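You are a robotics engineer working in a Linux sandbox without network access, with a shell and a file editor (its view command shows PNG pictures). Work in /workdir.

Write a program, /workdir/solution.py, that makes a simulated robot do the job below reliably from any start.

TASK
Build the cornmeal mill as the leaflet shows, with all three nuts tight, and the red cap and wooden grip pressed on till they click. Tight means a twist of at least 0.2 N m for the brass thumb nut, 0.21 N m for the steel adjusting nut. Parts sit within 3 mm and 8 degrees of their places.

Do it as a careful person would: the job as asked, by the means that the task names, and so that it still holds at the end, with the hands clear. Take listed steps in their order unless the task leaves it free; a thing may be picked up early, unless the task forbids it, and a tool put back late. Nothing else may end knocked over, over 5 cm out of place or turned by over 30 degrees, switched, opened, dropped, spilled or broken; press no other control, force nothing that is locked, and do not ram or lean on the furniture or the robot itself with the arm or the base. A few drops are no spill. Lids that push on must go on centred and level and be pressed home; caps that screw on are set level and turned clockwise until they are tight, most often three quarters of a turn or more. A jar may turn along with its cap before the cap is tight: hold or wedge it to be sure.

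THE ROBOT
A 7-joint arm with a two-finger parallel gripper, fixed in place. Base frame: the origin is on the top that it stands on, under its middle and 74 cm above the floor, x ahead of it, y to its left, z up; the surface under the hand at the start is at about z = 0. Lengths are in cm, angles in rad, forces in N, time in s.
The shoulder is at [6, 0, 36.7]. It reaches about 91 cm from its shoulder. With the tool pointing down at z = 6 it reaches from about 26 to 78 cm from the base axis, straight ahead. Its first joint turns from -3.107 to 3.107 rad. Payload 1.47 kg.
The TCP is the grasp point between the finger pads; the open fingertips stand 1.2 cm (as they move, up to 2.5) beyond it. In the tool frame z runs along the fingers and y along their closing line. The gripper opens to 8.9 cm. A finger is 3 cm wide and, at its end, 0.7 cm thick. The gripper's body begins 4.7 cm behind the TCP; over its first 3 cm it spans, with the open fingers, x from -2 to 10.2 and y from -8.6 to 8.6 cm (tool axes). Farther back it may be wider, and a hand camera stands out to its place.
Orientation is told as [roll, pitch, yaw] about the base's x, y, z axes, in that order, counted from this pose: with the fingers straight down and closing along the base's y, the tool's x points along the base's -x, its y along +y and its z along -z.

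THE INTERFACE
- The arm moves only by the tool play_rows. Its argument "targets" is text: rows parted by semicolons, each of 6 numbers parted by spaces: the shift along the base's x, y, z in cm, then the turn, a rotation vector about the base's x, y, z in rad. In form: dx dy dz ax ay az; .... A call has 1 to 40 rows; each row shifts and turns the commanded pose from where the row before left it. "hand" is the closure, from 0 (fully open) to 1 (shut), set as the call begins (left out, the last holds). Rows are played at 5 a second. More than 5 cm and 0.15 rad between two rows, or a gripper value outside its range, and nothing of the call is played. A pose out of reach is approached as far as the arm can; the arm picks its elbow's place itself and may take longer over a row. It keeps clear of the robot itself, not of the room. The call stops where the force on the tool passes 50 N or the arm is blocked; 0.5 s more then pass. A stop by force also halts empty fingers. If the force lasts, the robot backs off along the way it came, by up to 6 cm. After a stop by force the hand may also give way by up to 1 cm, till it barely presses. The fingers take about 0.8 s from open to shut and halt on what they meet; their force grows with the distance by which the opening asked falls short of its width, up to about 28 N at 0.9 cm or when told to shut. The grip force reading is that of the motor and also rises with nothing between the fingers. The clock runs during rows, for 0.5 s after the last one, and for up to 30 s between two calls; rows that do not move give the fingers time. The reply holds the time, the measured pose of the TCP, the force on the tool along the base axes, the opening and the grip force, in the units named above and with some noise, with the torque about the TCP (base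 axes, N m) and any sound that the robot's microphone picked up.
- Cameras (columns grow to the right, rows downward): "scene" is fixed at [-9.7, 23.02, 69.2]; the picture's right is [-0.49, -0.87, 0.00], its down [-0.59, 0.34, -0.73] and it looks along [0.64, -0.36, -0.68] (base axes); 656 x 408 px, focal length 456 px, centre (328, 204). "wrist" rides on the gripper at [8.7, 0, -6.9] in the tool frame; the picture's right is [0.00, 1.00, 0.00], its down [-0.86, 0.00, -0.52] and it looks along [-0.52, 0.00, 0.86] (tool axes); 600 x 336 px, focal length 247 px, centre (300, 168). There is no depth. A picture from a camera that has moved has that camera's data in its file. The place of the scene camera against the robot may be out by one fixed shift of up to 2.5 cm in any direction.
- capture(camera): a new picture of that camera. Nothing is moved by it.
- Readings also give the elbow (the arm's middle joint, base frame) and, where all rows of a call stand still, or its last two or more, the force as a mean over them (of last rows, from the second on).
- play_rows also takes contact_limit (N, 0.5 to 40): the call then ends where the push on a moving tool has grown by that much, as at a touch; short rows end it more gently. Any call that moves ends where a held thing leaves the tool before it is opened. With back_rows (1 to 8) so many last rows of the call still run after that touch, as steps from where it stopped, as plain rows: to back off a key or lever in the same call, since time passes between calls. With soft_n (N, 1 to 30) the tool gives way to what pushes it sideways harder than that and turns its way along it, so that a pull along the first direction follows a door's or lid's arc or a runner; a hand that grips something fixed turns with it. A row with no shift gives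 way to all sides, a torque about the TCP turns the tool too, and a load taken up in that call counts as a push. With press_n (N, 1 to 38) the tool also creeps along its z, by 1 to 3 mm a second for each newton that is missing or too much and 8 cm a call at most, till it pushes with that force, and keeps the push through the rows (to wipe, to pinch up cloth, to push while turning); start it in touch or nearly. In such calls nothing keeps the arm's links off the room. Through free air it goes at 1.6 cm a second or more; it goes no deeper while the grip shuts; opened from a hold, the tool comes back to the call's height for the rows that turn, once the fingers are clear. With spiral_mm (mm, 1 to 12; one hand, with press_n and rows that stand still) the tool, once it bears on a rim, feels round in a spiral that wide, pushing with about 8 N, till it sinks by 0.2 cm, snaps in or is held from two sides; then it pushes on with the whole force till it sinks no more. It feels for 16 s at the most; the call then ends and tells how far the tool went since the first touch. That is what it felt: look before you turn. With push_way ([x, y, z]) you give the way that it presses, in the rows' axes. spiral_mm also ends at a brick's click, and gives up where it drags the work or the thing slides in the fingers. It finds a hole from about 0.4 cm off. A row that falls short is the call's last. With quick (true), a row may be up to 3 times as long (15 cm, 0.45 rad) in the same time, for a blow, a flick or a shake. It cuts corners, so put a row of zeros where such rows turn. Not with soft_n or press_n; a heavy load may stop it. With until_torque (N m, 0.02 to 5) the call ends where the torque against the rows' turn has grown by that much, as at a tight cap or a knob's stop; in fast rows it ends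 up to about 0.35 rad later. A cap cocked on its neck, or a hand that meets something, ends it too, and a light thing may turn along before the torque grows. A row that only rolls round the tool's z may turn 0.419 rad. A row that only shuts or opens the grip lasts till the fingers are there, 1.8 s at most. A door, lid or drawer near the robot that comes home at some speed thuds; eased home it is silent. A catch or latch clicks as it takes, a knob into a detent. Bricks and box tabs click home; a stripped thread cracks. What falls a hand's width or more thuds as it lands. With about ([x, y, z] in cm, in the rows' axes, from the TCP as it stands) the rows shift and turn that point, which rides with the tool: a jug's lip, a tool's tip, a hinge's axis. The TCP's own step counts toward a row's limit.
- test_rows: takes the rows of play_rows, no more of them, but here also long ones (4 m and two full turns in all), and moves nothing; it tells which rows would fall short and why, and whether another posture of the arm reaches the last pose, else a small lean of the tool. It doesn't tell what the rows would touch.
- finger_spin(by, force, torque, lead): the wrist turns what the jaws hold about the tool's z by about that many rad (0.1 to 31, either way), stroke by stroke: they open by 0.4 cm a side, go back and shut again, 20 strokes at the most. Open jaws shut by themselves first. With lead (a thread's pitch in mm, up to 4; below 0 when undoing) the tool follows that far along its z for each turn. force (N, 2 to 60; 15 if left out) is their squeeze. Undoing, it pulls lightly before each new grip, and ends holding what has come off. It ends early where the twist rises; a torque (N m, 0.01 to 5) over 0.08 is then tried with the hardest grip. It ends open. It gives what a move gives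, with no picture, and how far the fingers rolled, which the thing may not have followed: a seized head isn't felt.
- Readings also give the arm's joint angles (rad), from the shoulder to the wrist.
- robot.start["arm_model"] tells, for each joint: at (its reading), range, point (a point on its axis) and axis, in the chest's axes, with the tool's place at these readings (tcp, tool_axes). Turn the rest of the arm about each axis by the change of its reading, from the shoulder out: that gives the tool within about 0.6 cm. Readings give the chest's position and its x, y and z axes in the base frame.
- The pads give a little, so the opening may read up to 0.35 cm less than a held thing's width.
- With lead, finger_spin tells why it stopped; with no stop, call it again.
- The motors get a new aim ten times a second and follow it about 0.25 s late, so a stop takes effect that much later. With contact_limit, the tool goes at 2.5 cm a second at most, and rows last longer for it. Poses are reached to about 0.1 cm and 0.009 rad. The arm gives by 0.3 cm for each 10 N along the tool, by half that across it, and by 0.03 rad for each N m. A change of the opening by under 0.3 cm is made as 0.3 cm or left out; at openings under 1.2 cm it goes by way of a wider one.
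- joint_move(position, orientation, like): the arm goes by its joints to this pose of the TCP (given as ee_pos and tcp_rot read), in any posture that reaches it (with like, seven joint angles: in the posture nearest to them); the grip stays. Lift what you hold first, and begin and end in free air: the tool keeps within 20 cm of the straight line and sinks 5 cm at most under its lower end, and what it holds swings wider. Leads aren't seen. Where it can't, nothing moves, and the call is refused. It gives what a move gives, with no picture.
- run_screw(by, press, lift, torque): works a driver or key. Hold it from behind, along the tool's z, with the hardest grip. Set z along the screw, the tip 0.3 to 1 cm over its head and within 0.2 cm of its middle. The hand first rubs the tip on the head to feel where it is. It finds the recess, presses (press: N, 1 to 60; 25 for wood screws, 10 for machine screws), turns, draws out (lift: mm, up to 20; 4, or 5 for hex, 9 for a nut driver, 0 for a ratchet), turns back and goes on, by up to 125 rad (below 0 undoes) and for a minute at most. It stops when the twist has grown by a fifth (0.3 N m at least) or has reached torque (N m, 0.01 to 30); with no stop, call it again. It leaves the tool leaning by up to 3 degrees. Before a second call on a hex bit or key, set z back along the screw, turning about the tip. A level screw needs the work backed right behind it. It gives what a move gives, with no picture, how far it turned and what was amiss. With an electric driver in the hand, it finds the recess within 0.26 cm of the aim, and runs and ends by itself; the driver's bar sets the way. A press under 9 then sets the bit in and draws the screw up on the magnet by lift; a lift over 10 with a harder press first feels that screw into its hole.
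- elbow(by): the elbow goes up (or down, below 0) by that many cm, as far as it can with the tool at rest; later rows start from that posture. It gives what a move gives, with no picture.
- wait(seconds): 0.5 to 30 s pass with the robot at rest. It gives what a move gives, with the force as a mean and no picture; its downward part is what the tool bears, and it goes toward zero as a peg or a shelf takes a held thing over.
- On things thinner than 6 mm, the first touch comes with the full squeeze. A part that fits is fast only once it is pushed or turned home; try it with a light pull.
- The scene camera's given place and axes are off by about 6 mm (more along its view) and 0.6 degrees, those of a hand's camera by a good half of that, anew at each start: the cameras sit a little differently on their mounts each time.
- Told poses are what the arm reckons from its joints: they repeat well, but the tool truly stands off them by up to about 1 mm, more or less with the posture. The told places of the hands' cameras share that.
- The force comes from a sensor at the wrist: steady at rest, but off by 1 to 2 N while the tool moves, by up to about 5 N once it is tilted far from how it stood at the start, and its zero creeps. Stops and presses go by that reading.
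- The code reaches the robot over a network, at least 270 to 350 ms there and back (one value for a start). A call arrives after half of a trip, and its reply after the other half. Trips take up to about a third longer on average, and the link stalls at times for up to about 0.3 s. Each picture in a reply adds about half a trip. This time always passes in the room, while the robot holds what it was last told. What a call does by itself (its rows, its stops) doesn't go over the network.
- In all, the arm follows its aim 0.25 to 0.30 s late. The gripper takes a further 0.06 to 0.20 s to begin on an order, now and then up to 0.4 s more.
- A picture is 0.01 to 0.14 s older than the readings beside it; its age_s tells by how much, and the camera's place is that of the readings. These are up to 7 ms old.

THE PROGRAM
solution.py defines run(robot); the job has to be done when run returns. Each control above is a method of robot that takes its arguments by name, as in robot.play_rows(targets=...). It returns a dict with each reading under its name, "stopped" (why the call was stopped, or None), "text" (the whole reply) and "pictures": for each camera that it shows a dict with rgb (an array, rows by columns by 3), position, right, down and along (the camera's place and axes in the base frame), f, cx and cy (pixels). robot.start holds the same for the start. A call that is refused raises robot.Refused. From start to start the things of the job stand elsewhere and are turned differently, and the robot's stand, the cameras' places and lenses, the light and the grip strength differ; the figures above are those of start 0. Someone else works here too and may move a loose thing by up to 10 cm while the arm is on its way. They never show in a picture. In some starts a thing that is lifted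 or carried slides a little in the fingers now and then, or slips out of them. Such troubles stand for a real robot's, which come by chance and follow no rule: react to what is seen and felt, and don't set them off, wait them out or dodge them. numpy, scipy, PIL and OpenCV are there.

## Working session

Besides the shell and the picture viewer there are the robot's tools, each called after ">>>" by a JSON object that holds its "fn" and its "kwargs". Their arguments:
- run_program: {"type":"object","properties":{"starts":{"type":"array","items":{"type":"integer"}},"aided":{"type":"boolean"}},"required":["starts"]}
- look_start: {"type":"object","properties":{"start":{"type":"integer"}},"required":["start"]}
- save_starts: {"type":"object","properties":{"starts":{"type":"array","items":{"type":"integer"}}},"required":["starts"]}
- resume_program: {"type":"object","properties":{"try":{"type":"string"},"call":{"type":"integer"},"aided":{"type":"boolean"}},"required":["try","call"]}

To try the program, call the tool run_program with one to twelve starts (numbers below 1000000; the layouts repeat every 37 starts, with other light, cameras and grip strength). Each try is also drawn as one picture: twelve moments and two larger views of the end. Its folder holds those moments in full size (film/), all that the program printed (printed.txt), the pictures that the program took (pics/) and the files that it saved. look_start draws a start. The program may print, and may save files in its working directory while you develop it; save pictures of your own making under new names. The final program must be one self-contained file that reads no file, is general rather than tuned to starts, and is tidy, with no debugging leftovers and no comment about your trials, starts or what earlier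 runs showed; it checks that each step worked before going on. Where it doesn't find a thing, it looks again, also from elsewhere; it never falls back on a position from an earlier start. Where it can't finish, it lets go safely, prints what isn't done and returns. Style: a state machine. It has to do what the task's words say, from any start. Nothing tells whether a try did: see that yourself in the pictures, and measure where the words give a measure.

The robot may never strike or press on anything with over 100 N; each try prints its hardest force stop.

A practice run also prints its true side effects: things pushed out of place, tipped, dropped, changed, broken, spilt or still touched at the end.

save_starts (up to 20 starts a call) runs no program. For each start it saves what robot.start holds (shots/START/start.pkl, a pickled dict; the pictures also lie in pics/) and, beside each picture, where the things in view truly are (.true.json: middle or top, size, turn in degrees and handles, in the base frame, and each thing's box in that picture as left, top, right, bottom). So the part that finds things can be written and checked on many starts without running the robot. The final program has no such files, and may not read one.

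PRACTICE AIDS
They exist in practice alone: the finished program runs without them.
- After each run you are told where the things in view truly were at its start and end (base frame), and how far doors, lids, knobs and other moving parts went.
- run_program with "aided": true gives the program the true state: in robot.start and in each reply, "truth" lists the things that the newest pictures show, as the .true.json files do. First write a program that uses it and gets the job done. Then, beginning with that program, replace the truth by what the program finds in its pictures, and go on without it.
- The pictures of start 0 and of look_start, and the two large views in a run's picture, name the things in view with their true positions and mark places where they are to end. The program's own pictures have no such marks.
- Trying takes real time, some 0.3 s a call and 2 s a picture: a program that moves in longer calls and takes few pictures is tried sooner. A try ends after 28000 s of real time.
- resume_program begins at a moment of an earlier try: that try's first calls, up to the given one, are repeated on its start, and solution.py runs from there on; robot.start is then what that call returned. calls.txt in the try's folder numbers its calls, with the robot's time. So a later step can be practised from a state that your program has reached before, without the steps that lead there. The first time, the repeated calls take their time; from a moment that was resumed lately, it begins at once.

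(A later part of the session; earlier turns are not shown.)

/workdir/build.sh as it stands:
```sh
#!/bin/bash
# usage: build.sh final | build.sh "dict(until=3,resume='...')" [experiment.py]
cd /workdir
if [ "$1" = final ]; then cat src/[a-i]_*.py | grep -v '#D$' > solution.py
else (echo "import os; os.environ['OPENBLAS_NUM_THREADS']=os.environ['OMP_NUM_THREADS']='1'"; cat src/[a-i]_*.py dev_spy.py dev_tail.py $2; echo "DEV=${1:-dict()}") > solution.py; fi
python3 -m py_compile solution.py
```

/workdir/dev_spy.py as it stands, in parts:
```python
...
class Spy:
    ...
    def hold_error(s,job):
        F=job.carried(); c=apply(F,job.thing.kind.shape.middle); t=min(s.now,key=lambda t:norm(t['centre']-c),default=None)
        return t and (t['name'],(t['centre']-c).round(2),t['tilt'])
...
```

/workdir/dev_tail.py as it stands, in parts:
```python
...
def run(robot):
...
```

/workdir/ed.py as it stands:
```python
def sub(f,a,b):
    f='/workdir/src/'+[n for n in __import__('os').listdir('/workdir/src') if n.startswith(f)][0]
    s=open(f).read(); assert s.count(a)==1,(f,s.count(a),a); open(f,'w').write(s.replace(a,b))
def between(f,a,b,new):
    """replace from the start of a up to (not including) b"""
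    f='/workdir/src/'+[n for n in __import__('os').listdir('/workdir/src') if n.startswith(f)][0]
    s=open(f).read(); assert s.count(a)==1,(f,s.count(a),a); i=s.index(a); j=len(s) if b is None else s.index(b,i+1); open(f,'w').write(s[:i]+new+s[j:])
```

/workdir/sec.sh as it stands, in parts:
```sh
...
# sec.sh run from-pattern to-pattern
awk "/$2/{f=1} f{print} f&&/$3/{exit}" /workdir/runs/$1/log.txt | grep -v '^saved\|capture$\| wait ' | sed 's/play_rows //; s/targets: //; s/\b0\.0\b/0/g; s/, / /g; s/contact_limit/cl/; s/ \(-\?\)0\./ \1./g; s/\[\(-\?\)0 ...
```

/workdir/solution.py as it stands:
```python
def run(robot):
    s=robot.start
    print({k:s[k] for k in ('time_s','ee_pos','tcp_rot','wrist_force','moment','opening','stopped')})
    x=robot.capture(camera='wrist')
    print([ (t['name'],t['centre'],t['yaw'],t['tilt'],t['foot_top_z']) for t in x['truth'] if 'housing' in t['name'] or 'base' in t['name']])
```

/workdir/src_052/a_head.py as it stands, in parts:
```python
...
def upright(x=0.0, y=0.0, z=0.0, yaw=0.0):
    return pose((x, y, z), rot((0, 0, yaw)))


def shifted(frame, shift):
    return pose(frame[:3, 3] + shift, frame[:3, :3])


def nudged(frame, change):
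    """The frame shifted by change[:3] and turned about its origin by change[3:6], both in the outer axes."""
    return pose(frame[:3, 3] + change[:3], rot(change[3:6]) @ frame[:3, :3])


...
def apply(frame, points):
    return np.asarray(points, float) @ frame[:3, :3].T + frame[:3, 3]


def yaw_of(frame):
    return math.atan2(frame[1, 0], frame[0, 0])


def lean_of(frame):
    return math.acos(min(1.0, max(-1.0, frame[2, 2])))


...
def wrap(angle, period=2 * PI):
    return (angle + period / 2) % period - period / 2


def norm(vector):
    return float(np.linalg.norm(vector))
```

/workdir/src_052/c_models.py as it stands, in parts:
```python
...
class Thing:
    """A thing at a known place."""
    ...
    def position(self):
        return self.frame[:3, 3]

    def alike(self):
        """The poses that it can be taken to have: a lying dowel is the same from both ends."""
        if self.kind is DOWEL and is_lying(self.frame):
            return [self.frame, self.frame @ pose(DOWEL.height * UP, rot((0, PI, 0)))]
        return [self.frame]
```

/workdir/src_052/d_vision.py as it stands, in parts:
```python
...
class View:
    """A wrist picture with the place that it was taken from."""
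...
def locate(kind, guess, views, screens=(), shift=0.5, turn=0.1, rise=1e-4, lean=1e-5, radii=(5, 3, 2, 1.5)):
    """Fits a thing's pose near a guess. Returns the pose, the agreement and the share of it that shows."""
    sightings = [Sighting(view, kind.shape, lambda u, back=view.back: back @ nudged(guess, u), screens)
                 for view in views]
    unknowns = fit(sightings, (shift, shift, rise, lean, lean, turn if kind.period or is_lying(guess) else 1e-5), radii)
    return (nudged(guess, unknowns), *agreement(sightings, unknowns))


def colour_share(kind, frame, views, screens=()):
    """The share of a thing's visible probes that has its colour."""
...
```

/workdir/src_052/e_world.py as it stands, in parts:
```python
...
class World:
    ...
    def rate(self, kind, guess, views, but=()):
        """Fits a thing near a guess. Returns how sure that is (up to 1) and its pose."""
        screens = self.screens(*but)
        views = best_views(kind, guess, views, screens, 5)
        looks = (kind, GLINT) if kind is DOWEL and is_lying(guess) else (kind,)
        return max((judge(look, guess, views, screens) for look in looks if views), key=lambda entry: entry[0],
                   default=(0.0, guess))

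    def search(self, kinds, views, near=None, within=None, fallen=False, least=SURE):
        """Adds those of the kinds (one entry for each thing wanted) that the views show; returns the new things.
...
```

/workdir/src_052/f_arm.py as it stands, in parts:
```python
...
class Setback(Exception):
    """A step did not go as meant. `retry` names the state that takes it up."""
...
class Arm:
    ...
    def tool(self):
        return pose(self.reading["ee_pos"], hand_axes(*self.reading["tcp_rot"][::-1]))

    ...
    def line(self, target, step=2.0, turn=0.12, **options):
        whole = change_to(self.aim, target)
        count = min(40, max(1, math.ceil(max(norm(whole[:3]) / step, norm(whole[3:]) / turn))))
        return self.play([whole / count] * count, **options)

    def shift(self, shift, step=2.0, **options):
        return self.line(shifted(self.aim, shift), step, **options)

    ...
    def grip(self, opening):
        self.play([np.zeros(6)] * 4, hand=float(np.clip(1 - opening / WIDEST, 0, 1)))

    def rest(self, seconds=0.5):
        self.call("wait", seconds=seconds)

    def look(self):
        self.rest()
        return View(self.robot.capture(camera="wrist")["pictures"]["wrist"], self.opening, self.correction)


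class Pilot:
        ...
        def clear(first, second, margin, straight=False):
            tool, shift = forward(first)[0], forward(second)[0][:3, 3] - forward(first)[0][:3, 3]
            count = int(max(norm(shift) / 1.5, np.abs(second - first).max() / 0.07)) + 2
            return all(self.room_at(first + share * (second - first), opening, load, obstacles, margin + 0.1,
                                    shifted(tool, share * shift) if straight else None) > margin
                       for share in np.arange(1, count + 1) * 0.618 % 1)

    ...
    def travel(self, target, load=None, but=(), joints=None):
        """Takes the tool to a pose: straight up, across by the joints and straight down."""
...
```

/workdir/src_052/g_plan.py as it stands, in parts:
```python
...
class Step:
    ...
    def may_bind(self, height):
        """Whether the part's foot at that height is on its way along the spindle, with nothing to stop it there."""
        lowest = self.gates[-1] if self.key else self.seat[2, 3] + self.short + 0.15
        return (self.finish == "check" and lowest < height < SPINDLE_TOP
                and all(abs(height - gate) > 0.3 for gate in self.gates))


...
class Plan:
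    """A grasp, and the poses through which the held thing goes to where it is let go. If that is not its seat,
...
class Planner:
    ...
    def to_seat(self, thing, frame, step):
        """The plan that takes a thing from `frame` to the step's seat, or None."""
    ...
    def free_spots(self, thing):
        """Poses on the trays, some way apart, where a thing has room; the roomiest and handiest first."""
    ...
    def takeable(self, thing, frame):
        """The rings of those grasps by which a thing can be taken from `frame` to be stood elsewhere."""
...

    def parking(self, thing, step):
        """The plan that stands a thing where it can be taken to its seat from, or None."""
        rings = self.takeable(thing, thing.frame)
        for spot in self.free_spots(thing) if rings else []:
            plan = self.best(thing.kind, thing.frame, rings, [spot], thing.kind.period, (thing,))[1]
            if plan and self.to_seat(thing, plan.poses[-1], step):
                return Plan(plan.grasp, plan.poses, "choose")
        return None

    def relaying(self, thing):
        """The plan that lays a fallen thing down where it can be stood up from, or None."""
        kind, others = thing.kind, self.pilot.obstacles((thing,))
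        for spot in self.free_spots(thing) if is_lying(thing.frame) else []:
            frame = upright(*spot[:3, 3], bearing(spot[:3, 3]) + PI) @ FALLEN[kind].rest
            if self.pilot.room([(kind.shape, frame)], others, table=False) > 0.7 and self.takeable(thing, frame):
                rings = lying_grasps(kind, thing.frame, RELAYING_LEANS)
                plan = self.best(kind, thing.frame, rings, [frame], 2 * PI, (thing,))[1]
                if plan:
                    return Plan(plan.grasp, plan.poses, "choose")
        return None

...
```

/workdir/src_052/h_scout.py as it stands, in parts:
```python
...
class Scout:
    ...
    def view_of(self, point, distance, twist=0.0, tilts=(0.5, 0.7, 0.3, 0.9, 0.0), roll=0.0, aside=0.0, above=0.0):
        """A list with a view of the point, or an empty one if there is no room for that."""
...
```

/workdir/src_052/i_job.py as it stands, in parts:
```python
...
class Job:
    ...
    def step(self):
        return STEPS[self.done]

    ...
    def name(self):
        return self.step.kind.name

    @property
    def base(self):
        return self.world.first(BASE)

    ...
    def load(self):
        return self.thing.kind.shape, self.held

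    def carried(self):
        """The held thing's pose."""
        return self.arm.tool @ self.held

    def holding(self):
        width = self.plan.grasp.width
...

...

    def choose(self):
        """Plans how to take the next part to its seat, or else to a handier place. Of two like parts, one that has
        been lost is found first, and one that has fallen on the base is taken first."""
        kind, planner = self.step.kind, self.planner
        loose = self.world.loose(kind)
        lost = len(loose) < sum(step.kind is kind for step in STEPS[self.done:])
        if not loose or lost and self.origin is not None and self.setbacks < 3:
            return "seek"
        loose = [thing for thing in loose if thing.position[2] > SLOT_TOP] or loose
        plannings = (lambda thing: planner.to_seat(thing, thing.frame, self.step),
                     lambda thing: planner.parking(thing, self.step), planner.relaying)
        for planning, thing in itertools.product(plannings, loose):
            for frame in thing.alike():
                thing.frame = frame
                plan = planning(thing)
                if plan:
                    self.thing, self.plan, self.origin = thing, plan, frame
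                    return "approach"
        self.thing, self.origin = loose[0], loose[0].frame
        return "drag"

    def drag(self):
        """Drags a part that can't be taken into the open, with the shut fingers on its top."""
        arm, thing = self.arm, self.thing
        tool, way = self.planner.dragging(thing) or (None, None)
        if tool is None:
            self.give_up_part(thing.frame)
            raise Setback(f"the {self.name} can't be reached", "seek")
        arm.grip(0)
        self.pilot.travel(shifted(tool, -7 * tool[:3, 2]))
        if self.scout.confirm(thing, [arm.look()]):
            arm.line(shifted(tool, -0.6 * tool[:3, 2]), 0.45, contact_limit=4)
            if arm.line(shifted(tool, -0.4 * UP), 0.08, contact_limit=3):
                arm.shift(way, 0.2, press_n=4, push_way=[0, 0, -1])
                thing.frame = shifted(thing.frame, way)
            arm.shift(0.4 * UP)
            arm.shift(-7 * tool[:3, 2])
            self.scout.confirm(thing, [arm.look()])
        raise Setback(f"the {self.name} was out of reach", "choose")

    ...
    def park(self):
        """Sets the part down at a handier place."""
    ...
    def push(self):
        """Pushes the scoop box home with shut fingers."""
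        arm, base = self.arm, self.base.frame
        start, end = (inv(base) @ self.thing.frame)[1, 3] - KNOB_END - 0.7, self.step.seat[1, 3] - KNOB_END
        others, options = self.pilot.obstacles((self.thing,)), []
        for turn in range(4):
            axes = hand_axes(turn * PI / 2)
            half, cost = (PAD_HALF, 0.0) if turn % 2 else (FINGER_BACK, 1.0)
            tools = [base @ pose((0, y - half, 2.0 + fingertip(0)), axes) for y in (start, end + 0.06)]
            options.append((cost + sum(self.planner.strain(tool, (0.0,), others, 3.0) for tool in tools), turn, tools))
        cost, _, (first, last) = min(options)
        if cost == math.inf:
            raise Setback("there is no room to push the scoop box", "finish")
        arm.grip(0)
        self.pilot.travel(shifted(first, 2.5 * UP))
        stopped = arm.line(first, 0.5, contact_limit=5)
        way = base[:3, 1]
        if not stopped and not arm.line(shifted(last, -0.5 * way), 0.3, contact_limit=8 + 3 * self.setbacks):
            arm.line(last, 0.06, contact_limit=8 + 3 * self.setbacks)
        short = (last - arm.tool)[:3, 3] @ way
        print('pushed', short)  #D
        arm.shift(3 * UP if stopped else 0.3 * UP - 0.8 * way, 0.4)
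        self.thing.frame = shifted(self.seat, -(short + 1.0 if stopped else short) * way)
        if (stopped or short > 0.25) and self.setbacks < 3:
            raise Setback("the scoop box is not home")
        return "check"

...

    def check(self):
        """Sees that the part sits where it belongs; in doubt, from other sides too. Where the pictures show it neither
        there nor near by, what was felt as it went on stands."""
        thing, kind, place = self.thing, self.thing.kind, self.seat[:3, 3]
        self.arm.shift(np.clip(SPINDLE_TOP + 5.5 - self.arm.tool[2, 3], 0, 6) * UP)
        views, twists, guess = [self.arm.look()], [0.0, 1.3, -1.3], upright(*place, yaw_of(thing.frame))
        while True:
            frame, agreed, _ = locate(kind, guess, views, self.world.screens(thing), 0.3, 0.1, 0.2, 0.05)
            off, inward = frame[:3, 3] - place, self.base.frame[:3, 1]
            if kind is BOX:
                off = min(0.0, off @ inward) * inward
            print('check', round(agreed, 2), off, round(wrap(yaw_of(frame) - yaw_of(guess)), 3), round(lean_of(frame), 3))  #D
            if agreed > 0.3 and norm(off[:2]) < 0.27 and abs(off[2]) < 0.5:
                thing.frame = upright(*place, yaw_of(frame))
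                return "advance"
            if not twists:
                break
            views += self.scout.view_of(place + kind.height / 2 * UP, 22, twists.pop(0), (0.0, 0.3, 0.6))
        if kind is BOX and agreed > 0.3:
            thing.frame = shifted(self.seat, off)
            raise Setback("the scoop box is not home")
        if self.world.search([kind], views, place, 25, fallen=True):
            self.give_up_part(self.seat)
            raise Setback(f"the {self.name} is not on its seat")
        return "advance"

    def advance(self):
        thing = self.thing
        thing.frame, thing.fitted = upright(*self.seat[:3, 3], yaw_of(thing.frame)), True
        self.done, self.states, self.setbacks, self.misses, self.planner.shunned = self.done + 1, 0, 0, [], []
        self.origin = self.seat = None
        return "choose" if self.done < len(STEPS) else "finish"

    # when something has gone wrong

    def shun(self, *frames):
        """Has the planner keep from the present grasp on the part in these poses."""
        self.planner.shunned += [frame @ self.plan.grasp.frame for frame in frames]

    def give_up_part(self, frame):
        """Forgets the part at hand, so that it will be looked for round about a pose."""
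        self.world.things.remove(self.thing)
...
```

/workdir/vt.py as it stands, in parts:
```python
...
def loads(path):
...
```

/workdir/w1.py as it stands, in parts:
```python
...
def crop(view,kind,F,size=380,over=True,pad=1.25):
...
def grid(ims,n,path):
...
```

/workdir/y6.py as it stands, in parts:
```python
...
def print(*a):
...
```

View /workdir/v.png

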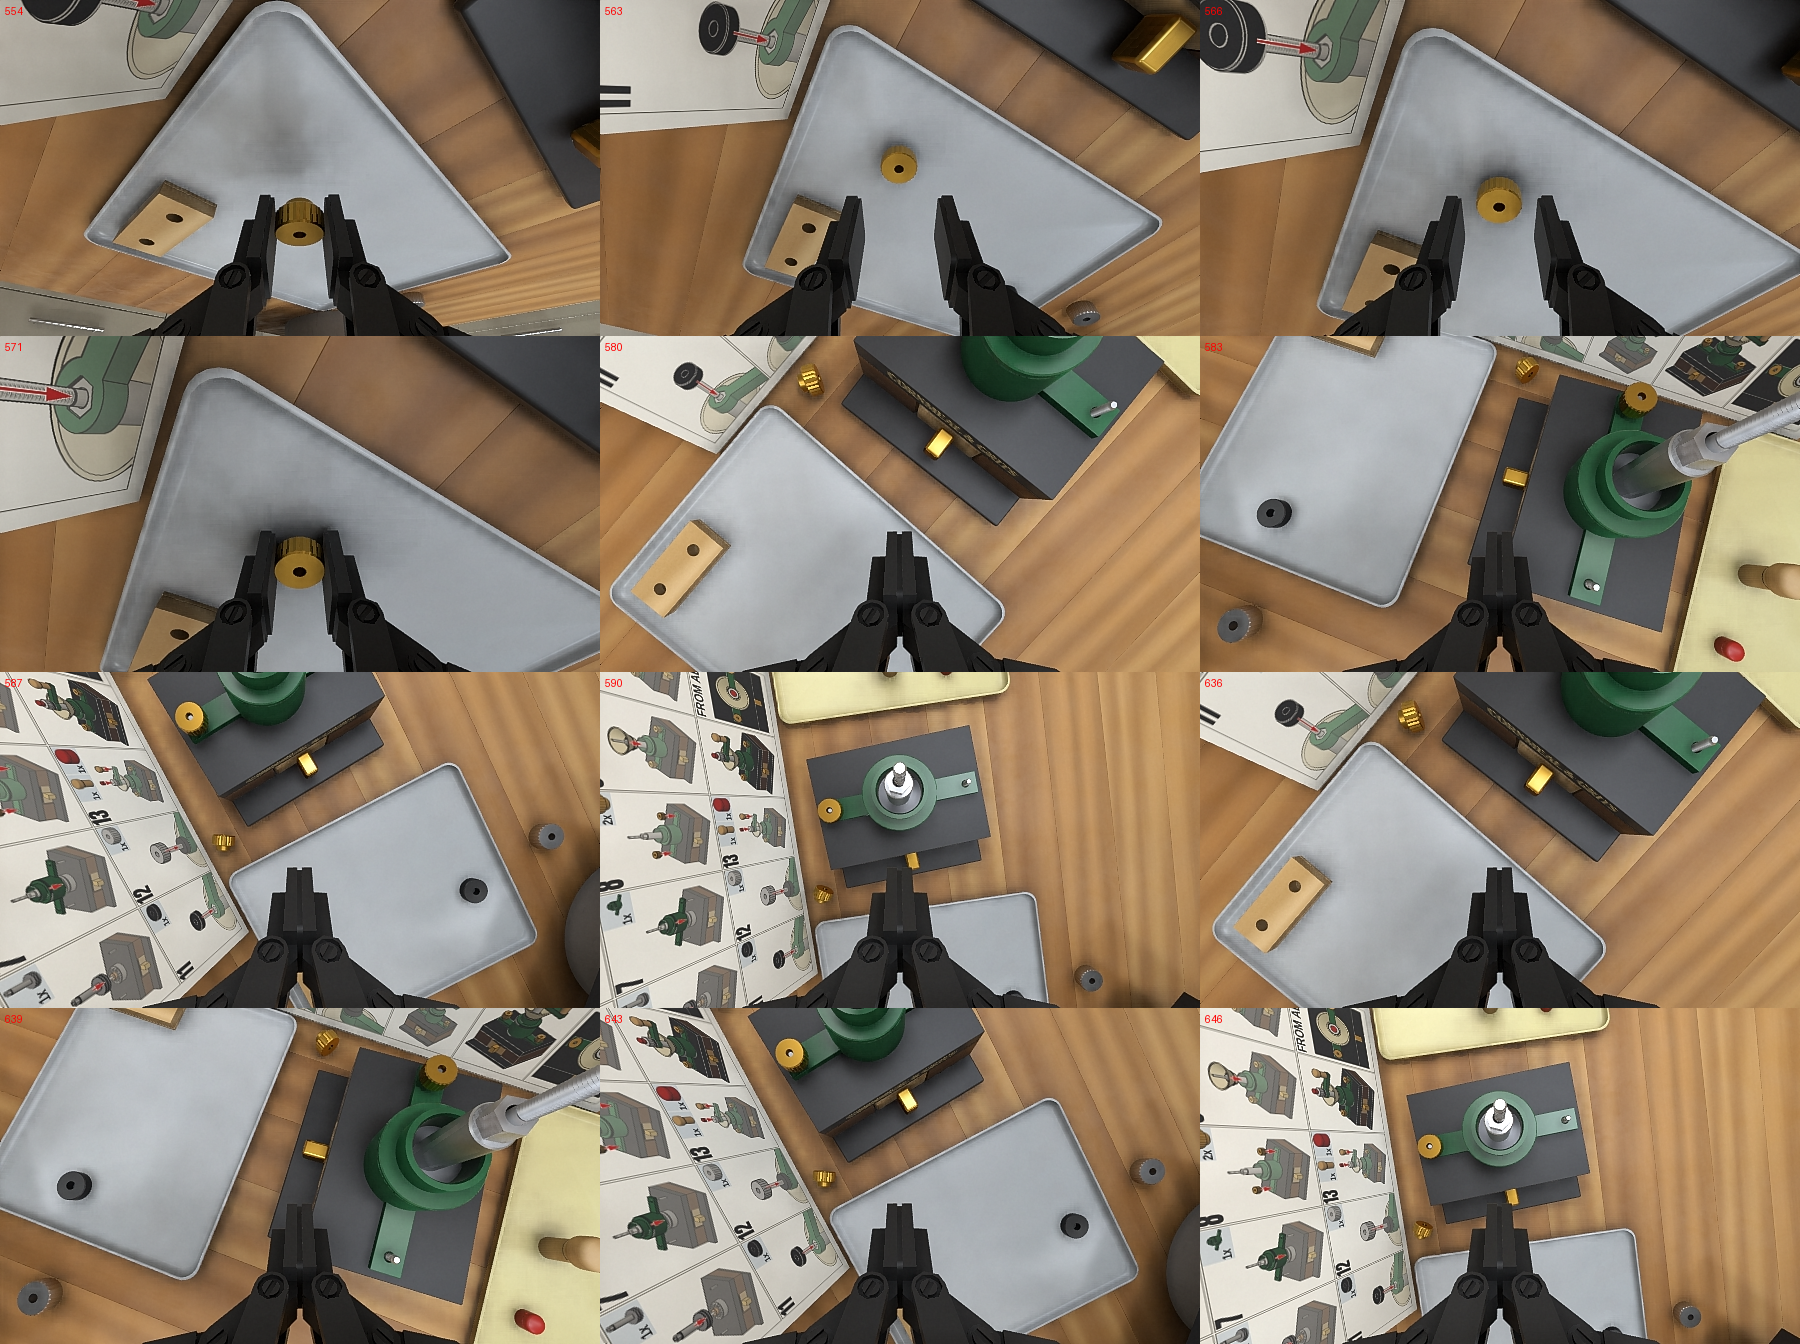

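```bash
cd /workdir && ls runs/054_start25/*.pkl | tr '\n' ' '; grep -n -A1 "== choose thumb" runs/054_start25/log.txt; cat > z8.py <<'E'
from w1 import *
import json
from PIL import Image
def pic(run,n,cor,opening=0.0):
    p=json.load(open(f'runs/{run}/pics/{n:03d}_wrist.json')); p['rgb']=np.array(Image.open(f'runs/{run}/pics/{n:03d}_wrist.png').convert('RGB'))
    return View(p,opening,cor)
if __name__=='__main__':
    S,W,K,P=loads(sys.argv[1])
    W.things=[t for t in W.things if not(t.kind is THUMB_NUT and not t.fitted)]
    ns=[580,583,587,590,595,598,601,604]
    V=[pic('053_start25',n,S['cor']) for n in ns]
    for k in range(2,len(V)+1):
        DEBUG.clear(); t0=time.time(); f=W.search([THUMB_NUT],V[:k][-3:],fallen=True,least=QUITE_SURE); print(k,len(f),round(time.time()-t0,1),DEBUG[:5])
        for t in f: W.things.remove(t)
    best=[]
    for yaw in np.arange(0,2*PI,PI/8):
        g=upright(55.0,5.2,0,yaw)@FALLEN[THUMB_NUT].rest
        r=W.rate(THUMB_NUT,g,V[:3]); best.append(r); print(round(math.degrees(yaw)),round(r[0],2),r[1][:3,3],r[1][:3,2])
    F=max(best,key=lambda r:r[0])[1]
    print([ (round(locate(THUMB_NUT,F,[v],radii=())[1],2),round(colour_share(THUMB_NUT,F,[v]),2)) for v in V[:4]])
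    grid([crop(v,THUMB_NUT,F,300,o,1.6) for o in (False,True) for v in V[:4]],4,'v.png')
E
```

```text
runs/054_start25/st_107.pkl runs/054_start25/st_114.pkl runs/054_start25/st_121.pkl runs/054_start25/st_145.pkl runs/054_start25/st_160.pkl runs/054_start25/st_168.pkl runs/054_start25/st_178.pkl runs/054_start25/st_202.pkl runs/054_start25/st_217.pkl runs/054_start25/st_224.pkl runs/054_start25/st_240.pkl runs/054_start25/st_243.pkl runs/054_start25/st_258.pkl runs/054_start25/st_264.pkl runs/054_start25/st_274.pkl runs/054_start25/st_277.pkl runs/054_start25/st_293.pkl runs/054_start25/st_303.pkl runs/054_start25/st_314.pkl runs/054_start25/st_317.pkl runs/054_start25/st_332.pkl runs/054_start25/st_339.pkl runs/054_start25/st_350.pkl runs/054_start25/st_353.pkl runs/054_start25/st_368.pkl runs/054_start25/st_377.pkl runs/054_start25/st_380.pkl runs/054_start25/st_469.pkl runs/054_start25/st_479.pkl runs/054_start25/st_492.pkl runs/054_start25/st_499.pkl runs/054_start25/st_502.pkl runs/054_start25/st_52.pkl runs/054_start25/st_605.pkl runs/054_start25/st_81.pkl runs/054_start25/st_89.pkl runs/054_start25/st_92.pkl runs/054_start25/survey.pkl 520:== choose thumb nut
521-saved 353 cpu 41
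--
659:== choose thumb nut
660-saved 469 cpu 43
--
675:== choose thumb nut
676-saved 479 cpu 47
```

```bash
cd /workdir && export OMP_NUM_THREADS=1 OPENBLAS_NUM_THREADS=1; python3 z8.py 054_start25/st_479
```

```text
2 0 0.7 [('thumb nut', 0.44, [64.7, -23.8], 0, False, False), ('thumb nut', 0.33, [64.7, -23.8], 147, True, False), ('thumb nut', 0.33, [54.5, 5.4], 0, False, True), ('thumb nut', 0.23, [59.7, -5.1], 0, False, False), ('thumb nut', 0.21, [56.2, 5.4], 13, True, True)]
3 0 0.8 [('thumb nut', 0.44, [64.7, -23.8], 0, False, False), ('thumb nut', 0.34, [66.8, -25.2], 147, True, False), ('thumb nut', 0.33, [64.7, -23.8], 147, True, False), ('thumb nut', 0.29, [55.4, 5.6], 0, False, True), ('thumb nut', 0.28, [58.8, -5.4], 0, False, False)]
4 0 1.0 [('thumb nut', 0.51, [65.3, -24.1], 0, False, False), ('thumb nut', 0.32, [64.5, -24.2], 159, True, False), ('thumb nut', 0.31, [55.3, 5.4], 0, False, True), ('thumb nut', 0.24, [59.1, -5.4], 0, False, False), ('thumb nut', 0.15, [53.8, 4.8], 7, True, True)]
5 0 0.8 [('thumb nut', 0.29, [55.3, 5.4], 0, False, True), ('thumb nut', 0.26, [59.1, -5.4], 0, False, False), ('thumb nut', 0.23, [53.7, 4.7], 26, True, True), ('thumb nut', 0.18, [49.2, -5.7], -127, True, False), ('thumb nut', 0.18, [65.7, -24.7], 0, False, False)]
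6 0 0.7 [('thumb nut', 0.34, [55.2, 5.1], 0, False, True), ('thumb nut', 0.3, [59.2, -5.3], 0, False, False), ('thumb nut', 0.28, [35.8, 21.1], 45, True, False), ('thumb nut', 0.23, [37.8, 18.9], 44, True, False), ('thumb nut', 0.21, [36.1, 18.1], 41, True, False)]
7 0 0.8 [('thumb nut', 0.39, [65.7, -24.6], 0, False, False), ('thumb nut', 0.31, [59.2, -5.1], 0, False, False), ('thumb nut', 0.24, [67.0, -25.1], 162, True, False), ('thumb nut', 0.22, [37.2, 17.0], 40, True, False), ('thumb nut', 0.19, [38.5, 15.6], 31, True, False)]
8 0 0.8 [('thumb nut', 0.6, [65.4, -24.0], 0, False, False), ('thumb nut', 0.31, [59.2, -5.1], 0, False, False), ('thumb nut', 0.26, [66.6, -25.5], 0, False, False), ('thumb nut', 0.22, [37.2, 17.0], 40, True, False), ('thumb nut', 0.19, [38.5, 15.6], 31, True, False)]
0 0.17 [54.132  5.074  1.23 ] [ 0.998 -0.068 -0.   ]
22 0.23 [54.207  5.092  1.23 ] [0.92  0.392 0.   ]
45 0.2 [54.353  4.682  1.23 ] [0.777 0.63  0.   ]
68 0.11 [54.976  4.464  1.23 ] [0.332 0.943 0.   ]
90 0.11 [55.043  4.404  1.23 ] [0.275 0.961 0.   ]
112 0.02 [55.881  4.59   1.23 ] [-0.471  0.882  0.   ]
135 0.1 [55.724  4.368  1.23 ] [-0.593  0.805 -0.   ]
158 0.07 [55.794  4.463  1.23 ] [-0.842  0.539 -0.   ]
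180 0.24 [56.067  5.098  1.23 ] [-0.991  0.133 -0.   ]
202 0.19 [56.086  5.333  1.23 ] [-0.956 -0.294 -0.   ]
225 0.16 [55.768  5.937  1.23 ] [-0.62  -0.785 -0.   ]
247 0.09 [55.627  6.034  1.23 ] [-0.476 -0.879 -0.   ]
270 0.21 [54.86   6.236  1.23 ] [ 0.21  -0.978 -0.   ]
292 0.21 [54.85   6.232  1.23 ] [ 0.22  -0.975 -0.   ]
315 0.04 [54.233  5.582  1.23 ] [ 0.779 -0.626  0.   ]
338 0.09 [54.101  5.55   1.23 ] [ 0.9   -0.436 -0.   ]
[(0.28, 0.77), (0.28, 0.81), (0.24, 0.85), (0.11, 0.92)]
```

View /workdir/v.png

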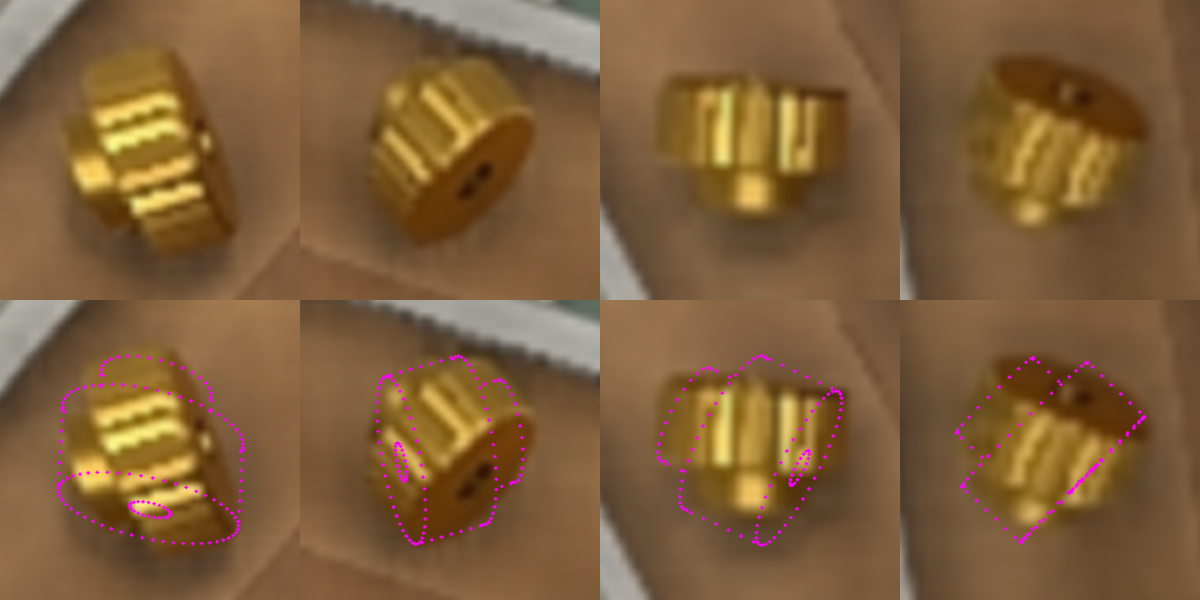

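```bash
cd /workdir && for f in runs/0*/log.txt; do grep -H -n "held thing left" $f | grep '#' | head -3; done | cut -c1-60,150-420 | awk '{print}' | sed 's/the commanded pose is now the measured one//; s/runs\///' | cut -c1-330 | head -40; grep -l "left the" runs/0*/printed.txt; cat x2.py
```

```text
031_start0/log.txt:326:  #244 t449.7 play_rows {targets, 0.6, 2.093] F [-0.2, 0.0, -0.3] M [-0.02, -0.05, -0.01] o 0.0 21.5  stopped in row 5: the held thing left the tool;   || bearing[39.1, 12.8, 0.9] y-41 t0 z0.4
031_start5/log.txt:417:  #300 t607.6 play_rows {targets976] F [0.8, -0.6, -0.4] M [0.08, 0.05, 0.06] o 0.0 16.8  stopped in row 5: the held thing left the tool;   || housing[76.7, 43.6, 3.3] y3 t0 z0.4
038_start0/log.txt:76:  #67 t125.2 play_rows {targets: 68] F [-0.1, 0.2, -0.2] M [-0.02, -0.01, -0.01] o 0.0 23.0  stopped in row 1: the held thing left the tool;   
038_start0/log.txt:114:  #90 t168.3 play_rows {targets: 0.769] F [0.1, 0.2, -0.1] M [-0.03, 0.02, 0.0] o 0.0 22.8  stopped in row 2: the held thing left the tool;   || box[33.8, -1.8, 2.0] y-44 t2 z0.4
046_start12/log.txt:281:  #210 t396.0 play_rows {target0.4, 1.0, 0.2] M [-0.11, 0.04, -0.04] o 2.44 2.4  stopped in row 6: the held thing left the tool;   || burr[33.8, 18.3, 1.3] y-44 t0 z0.4
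046_start12/log.txt:334:  #241 t457.5 play_rows {target.602, 1.061] F [0.0, 0.6, 0.1] M [-0.07, 0.0, 0.03] o 0.0 20.1  stopped in row 4: the held thing left the tool;   || burr[37.0, 18.7, 1.3] y-43 t0 z0.4
050_start38/log.txt:137:  #107 t199.5 play_rows {target0.403, -0.232] F [0.2, 0.2, 0.2] M [-0.02, 0.05, -0.02] o 0.0 22.4  stopped in row 1: the held thing left the tool;   
050_start43/log.txt:73:  #65 t123.3 play_rows {targets: -0.1, -0.6] M [0.02, -0.05, -0.01] o 0.0 23.0  stopped in row 6: the held thing left the tool;   || box[36.0, -0.1, 1.8] y-47 t0 z0.4
052_start39/log.txt:346:  #250 t474.6 play_rows {target.601, 2.88] F [-0.4, 0.9, 0.3] M [-0.12, -0.02, -0.07] o 0.0 22.8  stopped in row 7: the held thing left the tool;  heard: thud || bearing[24.0, 32.3, 0.9] y-5 t0 z0.4
052_start39/log.txt:715:  #512 t965.7 play_rows {target48, -2.622] F [-0.2, 0.0, 0.6] M [0.0, -0.04, 0.01] o 0.0 22.5  stopped in row 4: the held thing left the tool;   || nut[16.1, 24.9, 1.3] y1 t0 z0.4
runs/053_start24/printed.txt
runs/053_start25/printed.txt
def go(job,state,halt):
    DEV['halt']=halt
    try: job.run(state)
    except Done: return True
def experiment(job):
    go(job,'survey',('choose',)); P=job.planner
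    for done in (1,5,7,13,14):
        job.done=done; job.setbacks=0; job.origin=job.seat=job.held=None; kind=job.step.kind
        print('######## TEST',job.name)
        if not go(job,'choose',('aim',)): continue
        others=job.world.loose(kind); others.remove(job.thing)
        for o in others: o.fitted=True
        obs=job.pilot.obstacles((job.thing,)); best=None
        for spot in P.free_spots(job.thing)[:25]:
            for yaw in np.arange(12)*PI/6+.2:
                for a in (1.25,-1.25):
                    F=upright(*spot[:2,3],0,yaw); tool=F@inv(job.held); F=nudged(F,np.r_[0,0,0,tool[:3,1]*a])
                    F[:3,3]+=spot[:3,3]+UP*(kind.shape.high[0]+1.6)-apply(F,kind.shape.middle); tool=F@inv(job.held)
                    r=job.pilot.room([(kind.shape,F)],obs,table=False)
                    if r>1.2 and (best is None or r>best[0]+.2) and P.strain(tool,(3,),obs,3)<3.5: best=(r,F)
        if best is None: print('######## NO SPOT')
        else:
            job.pilot.travel(best[1]@inv(job.held),job.load,(job.thing,)); job.arm.grip(job.plan.grasp.loose+1); job.arm.rest(2); job.arm.shift(6*UP); job.arm.grip(0)
            print('######## DROPPED')
            if not go(job,'recover',('aim',)): continue
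        print('######## RETAKEN',job.name,job.origin[:3,3],lean_of(job.origin))
        job.plan=Plan(job.plan.grasp,[job.origin],'choose'); job.park(); job.arm.shift(6*UP)
```

```bash
cd /workdir && cat src/a_head.py src/b_solids.py; cat ed.py
```

```text
"""Builds the cornmeal mill of the leaflet. Lengths are in cm, angles in rad, forces in N."""
import contextlib
import functools
import itertools
import math

import cv2
import numpy as np
from scipy.spatial import ConvexHull
from scipy.spatial.transform import Rotation

PI = math.pi
UP = np.array([0.0, 0.0, 1.0])


# ---------------------------------------------------------------- poses (4 x 4 matrices)

def rot(vector):
    return cv2.Rodrigues(np.asarray(vector, float))[0]


def rotvec(matrix):
    return Rotation.from_matrix(matrix).as_rotvec()


def pose(position=(0, 0, 0), axes=None):
    result = np.eye(4)
    result[:3, 3] = position
    if axes is not None:
        result[:3, :3] = axes
    return result


def upright(x=0.0, y=0.0, z=0.0, yaw=0.0):
    return pose((x, y, z), rot((0, 0, yaw)))


def shifted(frame, shift):
    return pose(frame[:3, 3] + shift, frame[:3, :3])


def nudged(frame, change):
    """The frame shifted by change[:3] and turned about its origin by change[3:6], both in the outer axes."""
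    return pose(frame[:3, 3] + change[:3], rot(change[3:6]) @ frame[:3, :3])


def change_to(frame, target):
    return np.r_[target[:3, 3] - frame[:3, 3], rotvec(target[:3, :3] @ frame[:3, :3].T)]


def inv(frame):
    return pose(-frame[:3, :3].T @ frame[:3, 3], frame[:3, :3].T)


def apply(frame, points):
    return np.asarray(points, float) @ frame[:3, :3].T + frame[:3, 3]


def yaw_of(frame):
    return math.atan2(frame[1, 0], frame[0, 0])


def lean_of(frame):
    return math.acos(min(1.0, max(-1.0, frame[2, 2])))


def is_lying(frame):
    return lean_of(frame) > 1


def wrap(angle, period=2 * PI):
    return (angle + period / 2) % period - period / 2


def norm(vector):
    return float(np.linalg.norm(vector))


# ---------------------------------------------------------------- solids and their edges

def line_samples(a, b, step):
    a, b = np.asarray(a, float), np.asarray(b, float)
    count = max(1, int(norm(b - a) / step + 0.37))
    points = a + (np.arange(count)[:, None] + 0.5) / count * (b - a)
    return points, np.tile((b - a) / norm(b - a), (count, 1))


def circle_samples(radius, z, at, step):
    count = max(14, min(72, int(2 * PI * radius / step + 0.37)))
    angle = (np.arange(count) + 0.5) * 2 * PI / count
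    cos, sin, zero = np.cos(angle), np.sin(angle), np.zeros(count)
    return np.c_[at[0] + radius * cos, at[1] + radius * sin, zero + z], np.c_[-sin, cos, zero]


def ring_of(corners, z):
    points = [(*corner, z) for corner in corners]
    return list(zip(points, points[1:] + points[:1]))


def oblong(x0, x1, y0, y1):
    return [(x0, y0), (x1, y0), (x1, y1), (x0, y1)]


def hexagon(radius):
    return [(radius * math.cos(PI / 6 + k * PI / 3), radius * math.sin(PI / 6 + k * PI / 3)) for k in range(6)]


class Lines:
    """Straight edges without a body."""
    planes = None

    def __init__(self, segments):
        self.segments = segments

    def edges(self, eye, step):
        return [line_samples(a, b, step) for a, b in self.segments]


class Hole:
    """The rim of a round hole."""
    planes = None

    def __init__(self, radius, z, at=(0, 0)):
        self.radius, self.z, self.at = radius, z, at

    def edges(self, eye, step):
        return [circle_samples(self.radius, self.z, self.at, step / 2)]


class Hull(Lines):
    """The convex body on some corners; only the given segments count as its visible edges."""

    def __init__(self, corners, segments=()):
        super().__init__(segments)
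        corners = np.asarray(corners, float)
        hull = ConvexHull(corners)
        faces, first = np.unique(hull.equations.round(5), axis=0, return_index=True)
        self.planes = hull.equations[first] * [1, 1, 1, -1]
        on_face = np.abs(corners @ faces[:, :3].T + faces[:, 3]) < 2e-3
        self.frame = [(corners[i], corners[j]) for i in hull.vertices for j in hull.vertices
                      if i < j and np.sum(on_face[i] & on_face[j]) > 1]
        self.corners = corners[hull.vertices]

    def skin(self, step):
        return np.vstack([self.corners, self.corners.mean(0)] + [line_samples(a, b, step)[0] for a, b in self.frame])


class Round:
    """An upright cylinder or cone; `rims` tells whether its lower and its upper rim show as edges."""

    def __init__(self, radius, z0, z1, top=None, at=(0, 0), rims=(True, True)):
        self.r0, self.r1 = radius, radius if top is None else top
        self.z0, self.z1, self.at, self.rims = z0, z1, np.asarray(at, float), rims
        self.slope = (self.r1 - self.r0) / (z1 - z0)
        angle = np.arange(20) * PI / 10
        normals = np.c_[np.cos(angle), np.sin(angle), np.full(20, -self.slope)]
        offsets = normals[:, :2] @ self.at + 0.985 * self.r0 - self.slope * z0
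        sides = np.c_[normals, offsets] / math.hypot(1, self.slope)
        self.planes = np.vstack([sides, [0, 0, 1, z1], [0, 0, -1, -z0]])

    def side(self, angle, step):
        way = np.array([math.cos(angle), math.sin(angle)])
        return line_samples([*(self.at + self.r0 * way), self.z0], [*(self.at + self.r1 * way), self.z1], step)

    def edges(self, eye, step):
        found = [circle_samples(r, z, self.at, step)
                 for r, z, shown in zip((self.r0, self.r1), (self.z0, self.z1), self.rims) if shown]
        away = eye[:2] - self.at
        ratio = (self.r0 + self.slope * (eye[2] - self.z0)) / max(norm(away), 1e-6)
        if abs(ratio) < 0.97:
            found += [self.side(math.atan2(away[1], away[0]) + sign * math.acos(ratio), step) for sign in (-1, 1)]
        return found

    def skin(self, step):
        return np.vstack([circle_samples(self.r0, self.z0, self.at, step)[0],
                          circle_samples(self.r1, self.z1, self.at, step)[0], [*self.at, (self.z0 + self.z1) / 2]]
                         + [self.side(k * PI / 3, step)[0] for k in range(6)])


def prism(corners, z0, z1, shown=True):
    segments = ring_of(corners, z0) + ring_of(corners, z1) + [((*c, z0), (*c, z1)) for c in corners]
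    return Hull([(*c, z) for c in corners for z in (z0, z1)], segments if shown else ())


def block(x0, x1, y0, y1, z0, z1, shown=True):
    return prism(oblong(x0, x1, y0, y1), z0, z1, shown)


class Shape:
    """Solids and bodiless edges that make up one rigid thing. `step` is the spacing of its edge samples."""

    def __init__(self, pieces, step=0.2):
        self.pieces, self.step = pieces, step
        self.solids = [piece for piece in pieces if piece.planes is not None]
        self.skin = np.vstack([solid.skin(max(0.5, step)) for solid in self.solids] or [np.zeros((1, 3))])
        self.low, self.high = self.skin.min(0), self.skin.max(0)
        self.middle, self.radius = (self.low + self.high) / 2, norm(self.high - self.low) / 2

    def hides(self, points, eye, grow=-0.02):
        """Which of the points the shape hides from the eye (all in its own frame)."""
        result = np.zeros(len(points), bool)
        rays = points - eye
        share = np.clip(rays @ (self.middle - eye) / (np.sum(rays * rays, 1) + 1e-9), 0, 1)
        if np.all(np.linalg.norm(eye + share[:, None] * rays - self.middle, axis=1) > self.radius + 0.2):
            return result
        for solid in self.solids:
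            normals, offsets = solid.planes[:, :3], solid.planes[:, 3] + grow
            start = points @ normals.T - offsets
            change = normals @ eye - offsets - start
            change[np.abs(change) < 1e-9] = 1e-9
            crossing = -start / change
            enter = np.where(change < 0, crossing, 0).max(1)
            leave = np.where(change > 0, crossing, 1).min(1)
            result |= np.maximum(enter, 0) < np.minimum(leave, 0.88)
        return result

    def edges(self, eye, step=None):
        """Points on the edges that the eye sees, and the edges' directions there."""
        found = [edge for piece in self.pieces for edge in piece.edges(eye, step or self.step)]
        points, tangents = np.vstack([e[0] for e in found]), np.vstack([e[1] for e in found])
        seen = ~self.hides(points, eye)
        return points[seen], tangents[seen]

    def distance(self, points, cap=3.0):
        """About how near the nearest of the points comes, up to `cap`; below zero if one is inside."""
        points = points[np.all((points > self.low - cap) & (points < self.high + cap), axis=1)]
        if not len(points):
            return cap
        return min(cap, *(float((points @ s.planes[:, :3].T - s.planes[:, 3]).max(1).min()) for s in self.solids))


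def sub(f,a,b):
    f='/workdir/src/'+[n for n in __import__('os').listdir('/workdir/src') if n.startswith(f)][0]
    s=open(f).read(); assert s.count(a)==1,(f,s.count(a),a); open(f,'w').write(s.replace(a,b))
def between(f,a,b,new):
    """replace from the start of a up to (not including) b"""
    f='/workdir/src/'+[n for n in __import__('os').listdir('/workdir/src') if n.startswith(f)][0]
    s=open(f).read(); assert s.count(a)==1,(f,s.count(a),a); i=s.index(a); j=len(s) if b is None else s.index(b,i+1); open(f,'w').write(s[:i]+new+s[j:])
```

```bash
cd /workdir && python3 - <<'E'
import glob,re,collections
st=collections.defaultdict(list)
for f in sorted(glob.glob('runs/04[6-9]*/log.txt')+glob.glob('runs/05*/log.txt')):
    cur=None
    for l in open(f):
        if l.startswith('== check'): cur=l[9:].strip(); st[cur].append([f[5:16]])
        elif l.startswith('check ') and cur and '[' in l:
            v=[float(x) for x in re.findall(r'-?\d+\.?\d*(?:e-?\d+)?',l)]
            st[cur][-1].append(v)
import numpy as np
for k,v in st.items():
    first=np.array([e[1] for e in v if len(e)>1])
    print(k,len(v),'agreed min/med',first[:,0].min(),np.median(first[:,0]),'max off',np.abs(first[:,1:]).max(0).round(2))
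    for e in v:
        if len(e)>2: print('    ',e[0],[np.round(x,2).tolist() for x in e[1:]])
E
```

```text
scoop box 22 agreed min/med 0.54 0.635 max off [0.12 0.28 0.12 0.04 0.03]
     046_start15 [[0.59, 0.1, -0.28, 0.02, 0.02, 0.01], [0.58, -0.01, -0.34, 0.0, -0.02, 0.02], [0.57, -0.02, -0.22, 0.02, 0.0, 0.04]]
lower burr 22 agreed min/med 0.82 0.855 max off [0.12 0.08 0.15 0.08 0.04]
bearing 21 agreed min/med 0.72 0.82 max off [0.09 0.11 0.12 0.   0.03]
upper burr 21 agreed min/med 0.68 0.77 max off [0.1  0.13 0.12 0.06 0.02]
housing 21 agreed min/med 0.69 0.76 max off [0.08 0.15 0.1  0.01 0.01]
hopper 18 agreed min/med 0.74 0.85 max off [0.09 0.09 0.05 0.   0.01]
crank 18 agreed min/med 0.5 0.675 max off [0.14 0.18 0.21 0.05 0.09]
spacer 18 agreed min/med 0.69 0.765 max off [0.14 0.07 0.31 0.   0.06]
```

```bash
cd /workdir && cat > e1.py <<'E'
exec(open('ed.py').read())
sub('g_','lowest = self.gates[-1] if self.key','lowest = self.gates[1] if self.key')
sub('i_','for y in (start, end + 0.06)]','for y in (start, end)]')
between('i_','    def check(self):','    def advance(self):','''    def check(self):
        """Sees that the part sits where it belongs; in doubt, from other sides too. Where the pictures show it neither
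        there nor near by, it is put on anew, and then what was felt as it went on stands."""
        thing, kind, place = self.thing, self.thing.kind, self.seat[:3, 3]
        self.arm.shift(np.clip(SPINDLE_TOP + 5.5 - self.arm.tool[2, 3], 0, 6) * UP)
        views, twists, screens = [self.arm.look()], [0.0, 1.3, -1.3], self.world.screens(thing)
        turns = np.arange(0, PI, 0.15) if kind is HOUSING else [0.0]
        guesses = [upright(*place, yaw_of(thing.frame) + turn) for turn in turns]
        while True:
            fits = (locate(kind, guess, views, screens, 0.3, 0.1, 0.2, 0.05) for guess in guesses)
            frame, agreed, _ = max(fits, key=lambda found: found[1])
            off, inward = frame[:3, 3] - place, self.base.frame[:3, 1]
            if kind is BOX:
                off = min(0.0, off @ inward) * inward
            turned = kind is HOUSING and abs(wrap(yaw_of(frame) - yaw_of(self.seat), PI)) > 0.1
            print('check', round(agreed, 2), off, round(wrap(yaw_of(frame) - yaw_of(guesses[0])), 3), round(lean_of(frame), 3))  #D
            thing.frame = upright(*place, yaw_of(frame))
            if agreed > 0.3 and norm(off[:2]) < 0.27 and abs(off[2]) < 0.5 and not turned:
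                return "advance"
            if not twists:
                break
            views += self.scout.view_of(place + kind.height / 2 * UP, 22, twists.pop(0), (0.0, 0.3, 0.6))
        if kind is BOX and agreed > 0.3:
            thing.frame = shifted(self.seat, off)
            raise Setback("the scoop box is not home")
        if self.world.search([kind], views, place, 25, fallen=True):
            self.give_up_part(self.seat)
            raise Setback(f"the {self.name} is not on its seat")
        if kind is not BOX and (self.setbacks < 3 or turned and agreed > 0.3):
            raise Setback(f"the {self.name} does not sit right", "retake")
        return "advance"

    def retake(self):
        """Takes a part that has gone on wrong as it was held before."""
        arm, grasp = self.arm, self.plan.grasp
        self.pilot.travel(self.seat @ shifted(grasp.frame, 3 * grasp.way))
        arm.line(self.seat @ grasp.frame, 0.3, contact_limit=5)
        arm.grip(0)
        self.held = inv(arm.tool) @ self.thing.frame
        if not self.holding():
            arm.grip(grasp.loose)
            self.give_up_part(self.seat)
        return "recover"

''')
# clearing
between('g_','    def parking(self, thing, step):','    def relaying(self, thing):','''    def parking(self, thing, suits):
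        """The plan that stands a thing in a pose on a tray that `suits`, or None."""
        rings = self.takeable(thing, thing.frame)
        for spot in self.free_spots(thing) if rings else []:
            plan = self.best(thing.kind, thing.frame, rings, [spot], thing.kind.period, (thing,))[1]
            if plan and suits(plan.poses[-1]):
                return Plan(plan.grasp, plan.poses, "choose")
        return None

    def clearing(self, thing, step):
        """Another part that is in the thing's way to its seat, and the plan that stands it elsewhere; or two Nones."""
        world, everything = self.world, self.world.things
        places = thing.position, apply(world.first(BASE).frame, (0, SLOT_MOUTH - 9, 0))
        others = sorted((other for other in world.loose(*PARTS) if other is not thing),
                        key=lambda other: min(norm(other.position - place) for place in places))

        def possible(gone, *come):
            world.things = [other for other in everything if other not in gone] + list(come)
            plan = self.to_seat(thing, thing.frame, step)
            world.things = everything
            return plan

        for count, other in enumerate(others, 1):
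            if possible(others[:count]):
                return other, self.parking(other, lambda spot: possible(others[:count], Thing(other.kind, spot)))
        return None, None

''')
between('i_','    def choose(self):','    def drag(self):','''    def choose(self):
        """Plans how to take the next part to its seat, or else to a handier place, or to clear its way. Of two like
        parts, one that has been lost is found first, and one that has fallen on the base is taken first."""
        step, planner, self.thing = self.step, self.planner, None
        loose = self.world.loose(step.kind)
        lost = len(loose) < sum(later.kind is step.kind for later in STEPS[self.done:])
        if not loose or lost and self.origin is not None and self.setbacks < 3:
            return "seek"
        loose = [thing for thing in loose if thing.position[2] > SLOT_TOP] or loose
        plannings = (lambda thing: (thing, planner.to_seat(thing, thing.frame, step)),
                     lambda thing: (thing, planner.parking(thing, lambda spot: planner.to_seat(thing, spot, step))),
                     lambda thing: (thing, planner.relaying(thing)),
                     lambda thing: planner.clearing(thing, step))
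        for planning, thing in itertools.product(plannings, loose):
            for frame in thing.alike():
                thing.frame = frame
                taken, plan = planning(thing)
                if plan:
                    self.thing, self.plan, self.origin = taken, plan, taken.frame
                    return "approach"
        self.thing, self.origin = loose[0], loose[0].frame
        return "drag"

''')
sub('i_','        return self.step.kind.name\n','        return (self.thing or self.step).kind.name\n')
E
python3 e1.py && cat > z7.py <<'E'
from t8 import *
S,W,K,P=loads('054_start22/st_50')
box=Thing(BOX,upright(30.8,26.6+1.15,.4)); W.things.append(box)
t0=time.time(); print(P.to_seat(box,box.frame,STEPS[0]),time.time()-t0)
print(P.parking(box,lambda s:P.to_seat(box,s,STEPS[0])),time.time()-t0)
o,plan=P.clearing(box,STEPS[0]); print(o.kind.name,o.position,plan.poses[-1][:3,3],time.time()-t0)
o.frame=plan.poses[-1]; print(P.to_seat(box,box.frame,STEPS[0]).poses[-1])
E
OMP_NUM_THREADS=1 python3 z7.py
```

```text
None 0.0018613338470458984
None 2.711508274078369
wooden grip [68.984 33.879  0.4  ] [32.268 35.971  0.4  ] 4.519819498062134
[[-0.035 -0.999  0.    53.873]
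 [ 0.999 -0.035  0.    32.419]
 [ 0.     0.     1.     1.21 ]
 [ 0.     0.     0.     1.   ]]
```

```bash
cd /workdir && cat > x3.py <<'E'
def go(job,state,halt):
    DEV['halt']=halt+('finish',)
    try: job.run(state)
    except Done: return job.arm.robot.state!='finish'
def experiment(job):
    go(job,'survey',('choose',)); rng=np.random.default_rng(int(abs(job.base.position[1]*10))+DEV.get('seed',0)); spy=job.arm.robot
    for done in DEV['drops']:
        job.done=done; job.setbacks=job.states=0; job.misses=[]; job.planner.shunned=[]; job.origin=job.seat=job.held=None; kind=job.step.kind
        print('######## TEST',kind.name)
        if not go(job,'choose',('aim','slide')): print('######## NOT TAKEN'); continue
        thing=job.thing; h=rng.uniform(4,14 if kind is BOX else 22); place=job.carried()[:3,3]
        job.arm.shift((h-place[2])*UP,3.0); job.arm.line(nudged(job.arm.aim,np.r_[0,0,0,rng.normal(0,.12,2),0]))
        job.arm.grip(min(8.9,job.plan.grasp.loose+.5)); job.arm.rest(2); job.arm.shift(3*UP); job.arm.grip(0)
        print('######## DROPPED',kind.name,round(h,1),place)
        ok=go(job,'recover',('aim','slide'))
        print('######## RETAKEN' if ok else '######## FAILED',kind.name,job.setbacks,spy.hold_error(job) if ok else '')
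        if ok: job.plan=Plan(job.plan.grasp,[job.origin],'choose'); job.park()
        job.arm.shift(6*UP)
E
./build.sh "dict(drops=(7,8,14,9,5,10,4,12,6,11,3),save=('seek',))" x3.py
```

```text
(no output)
```

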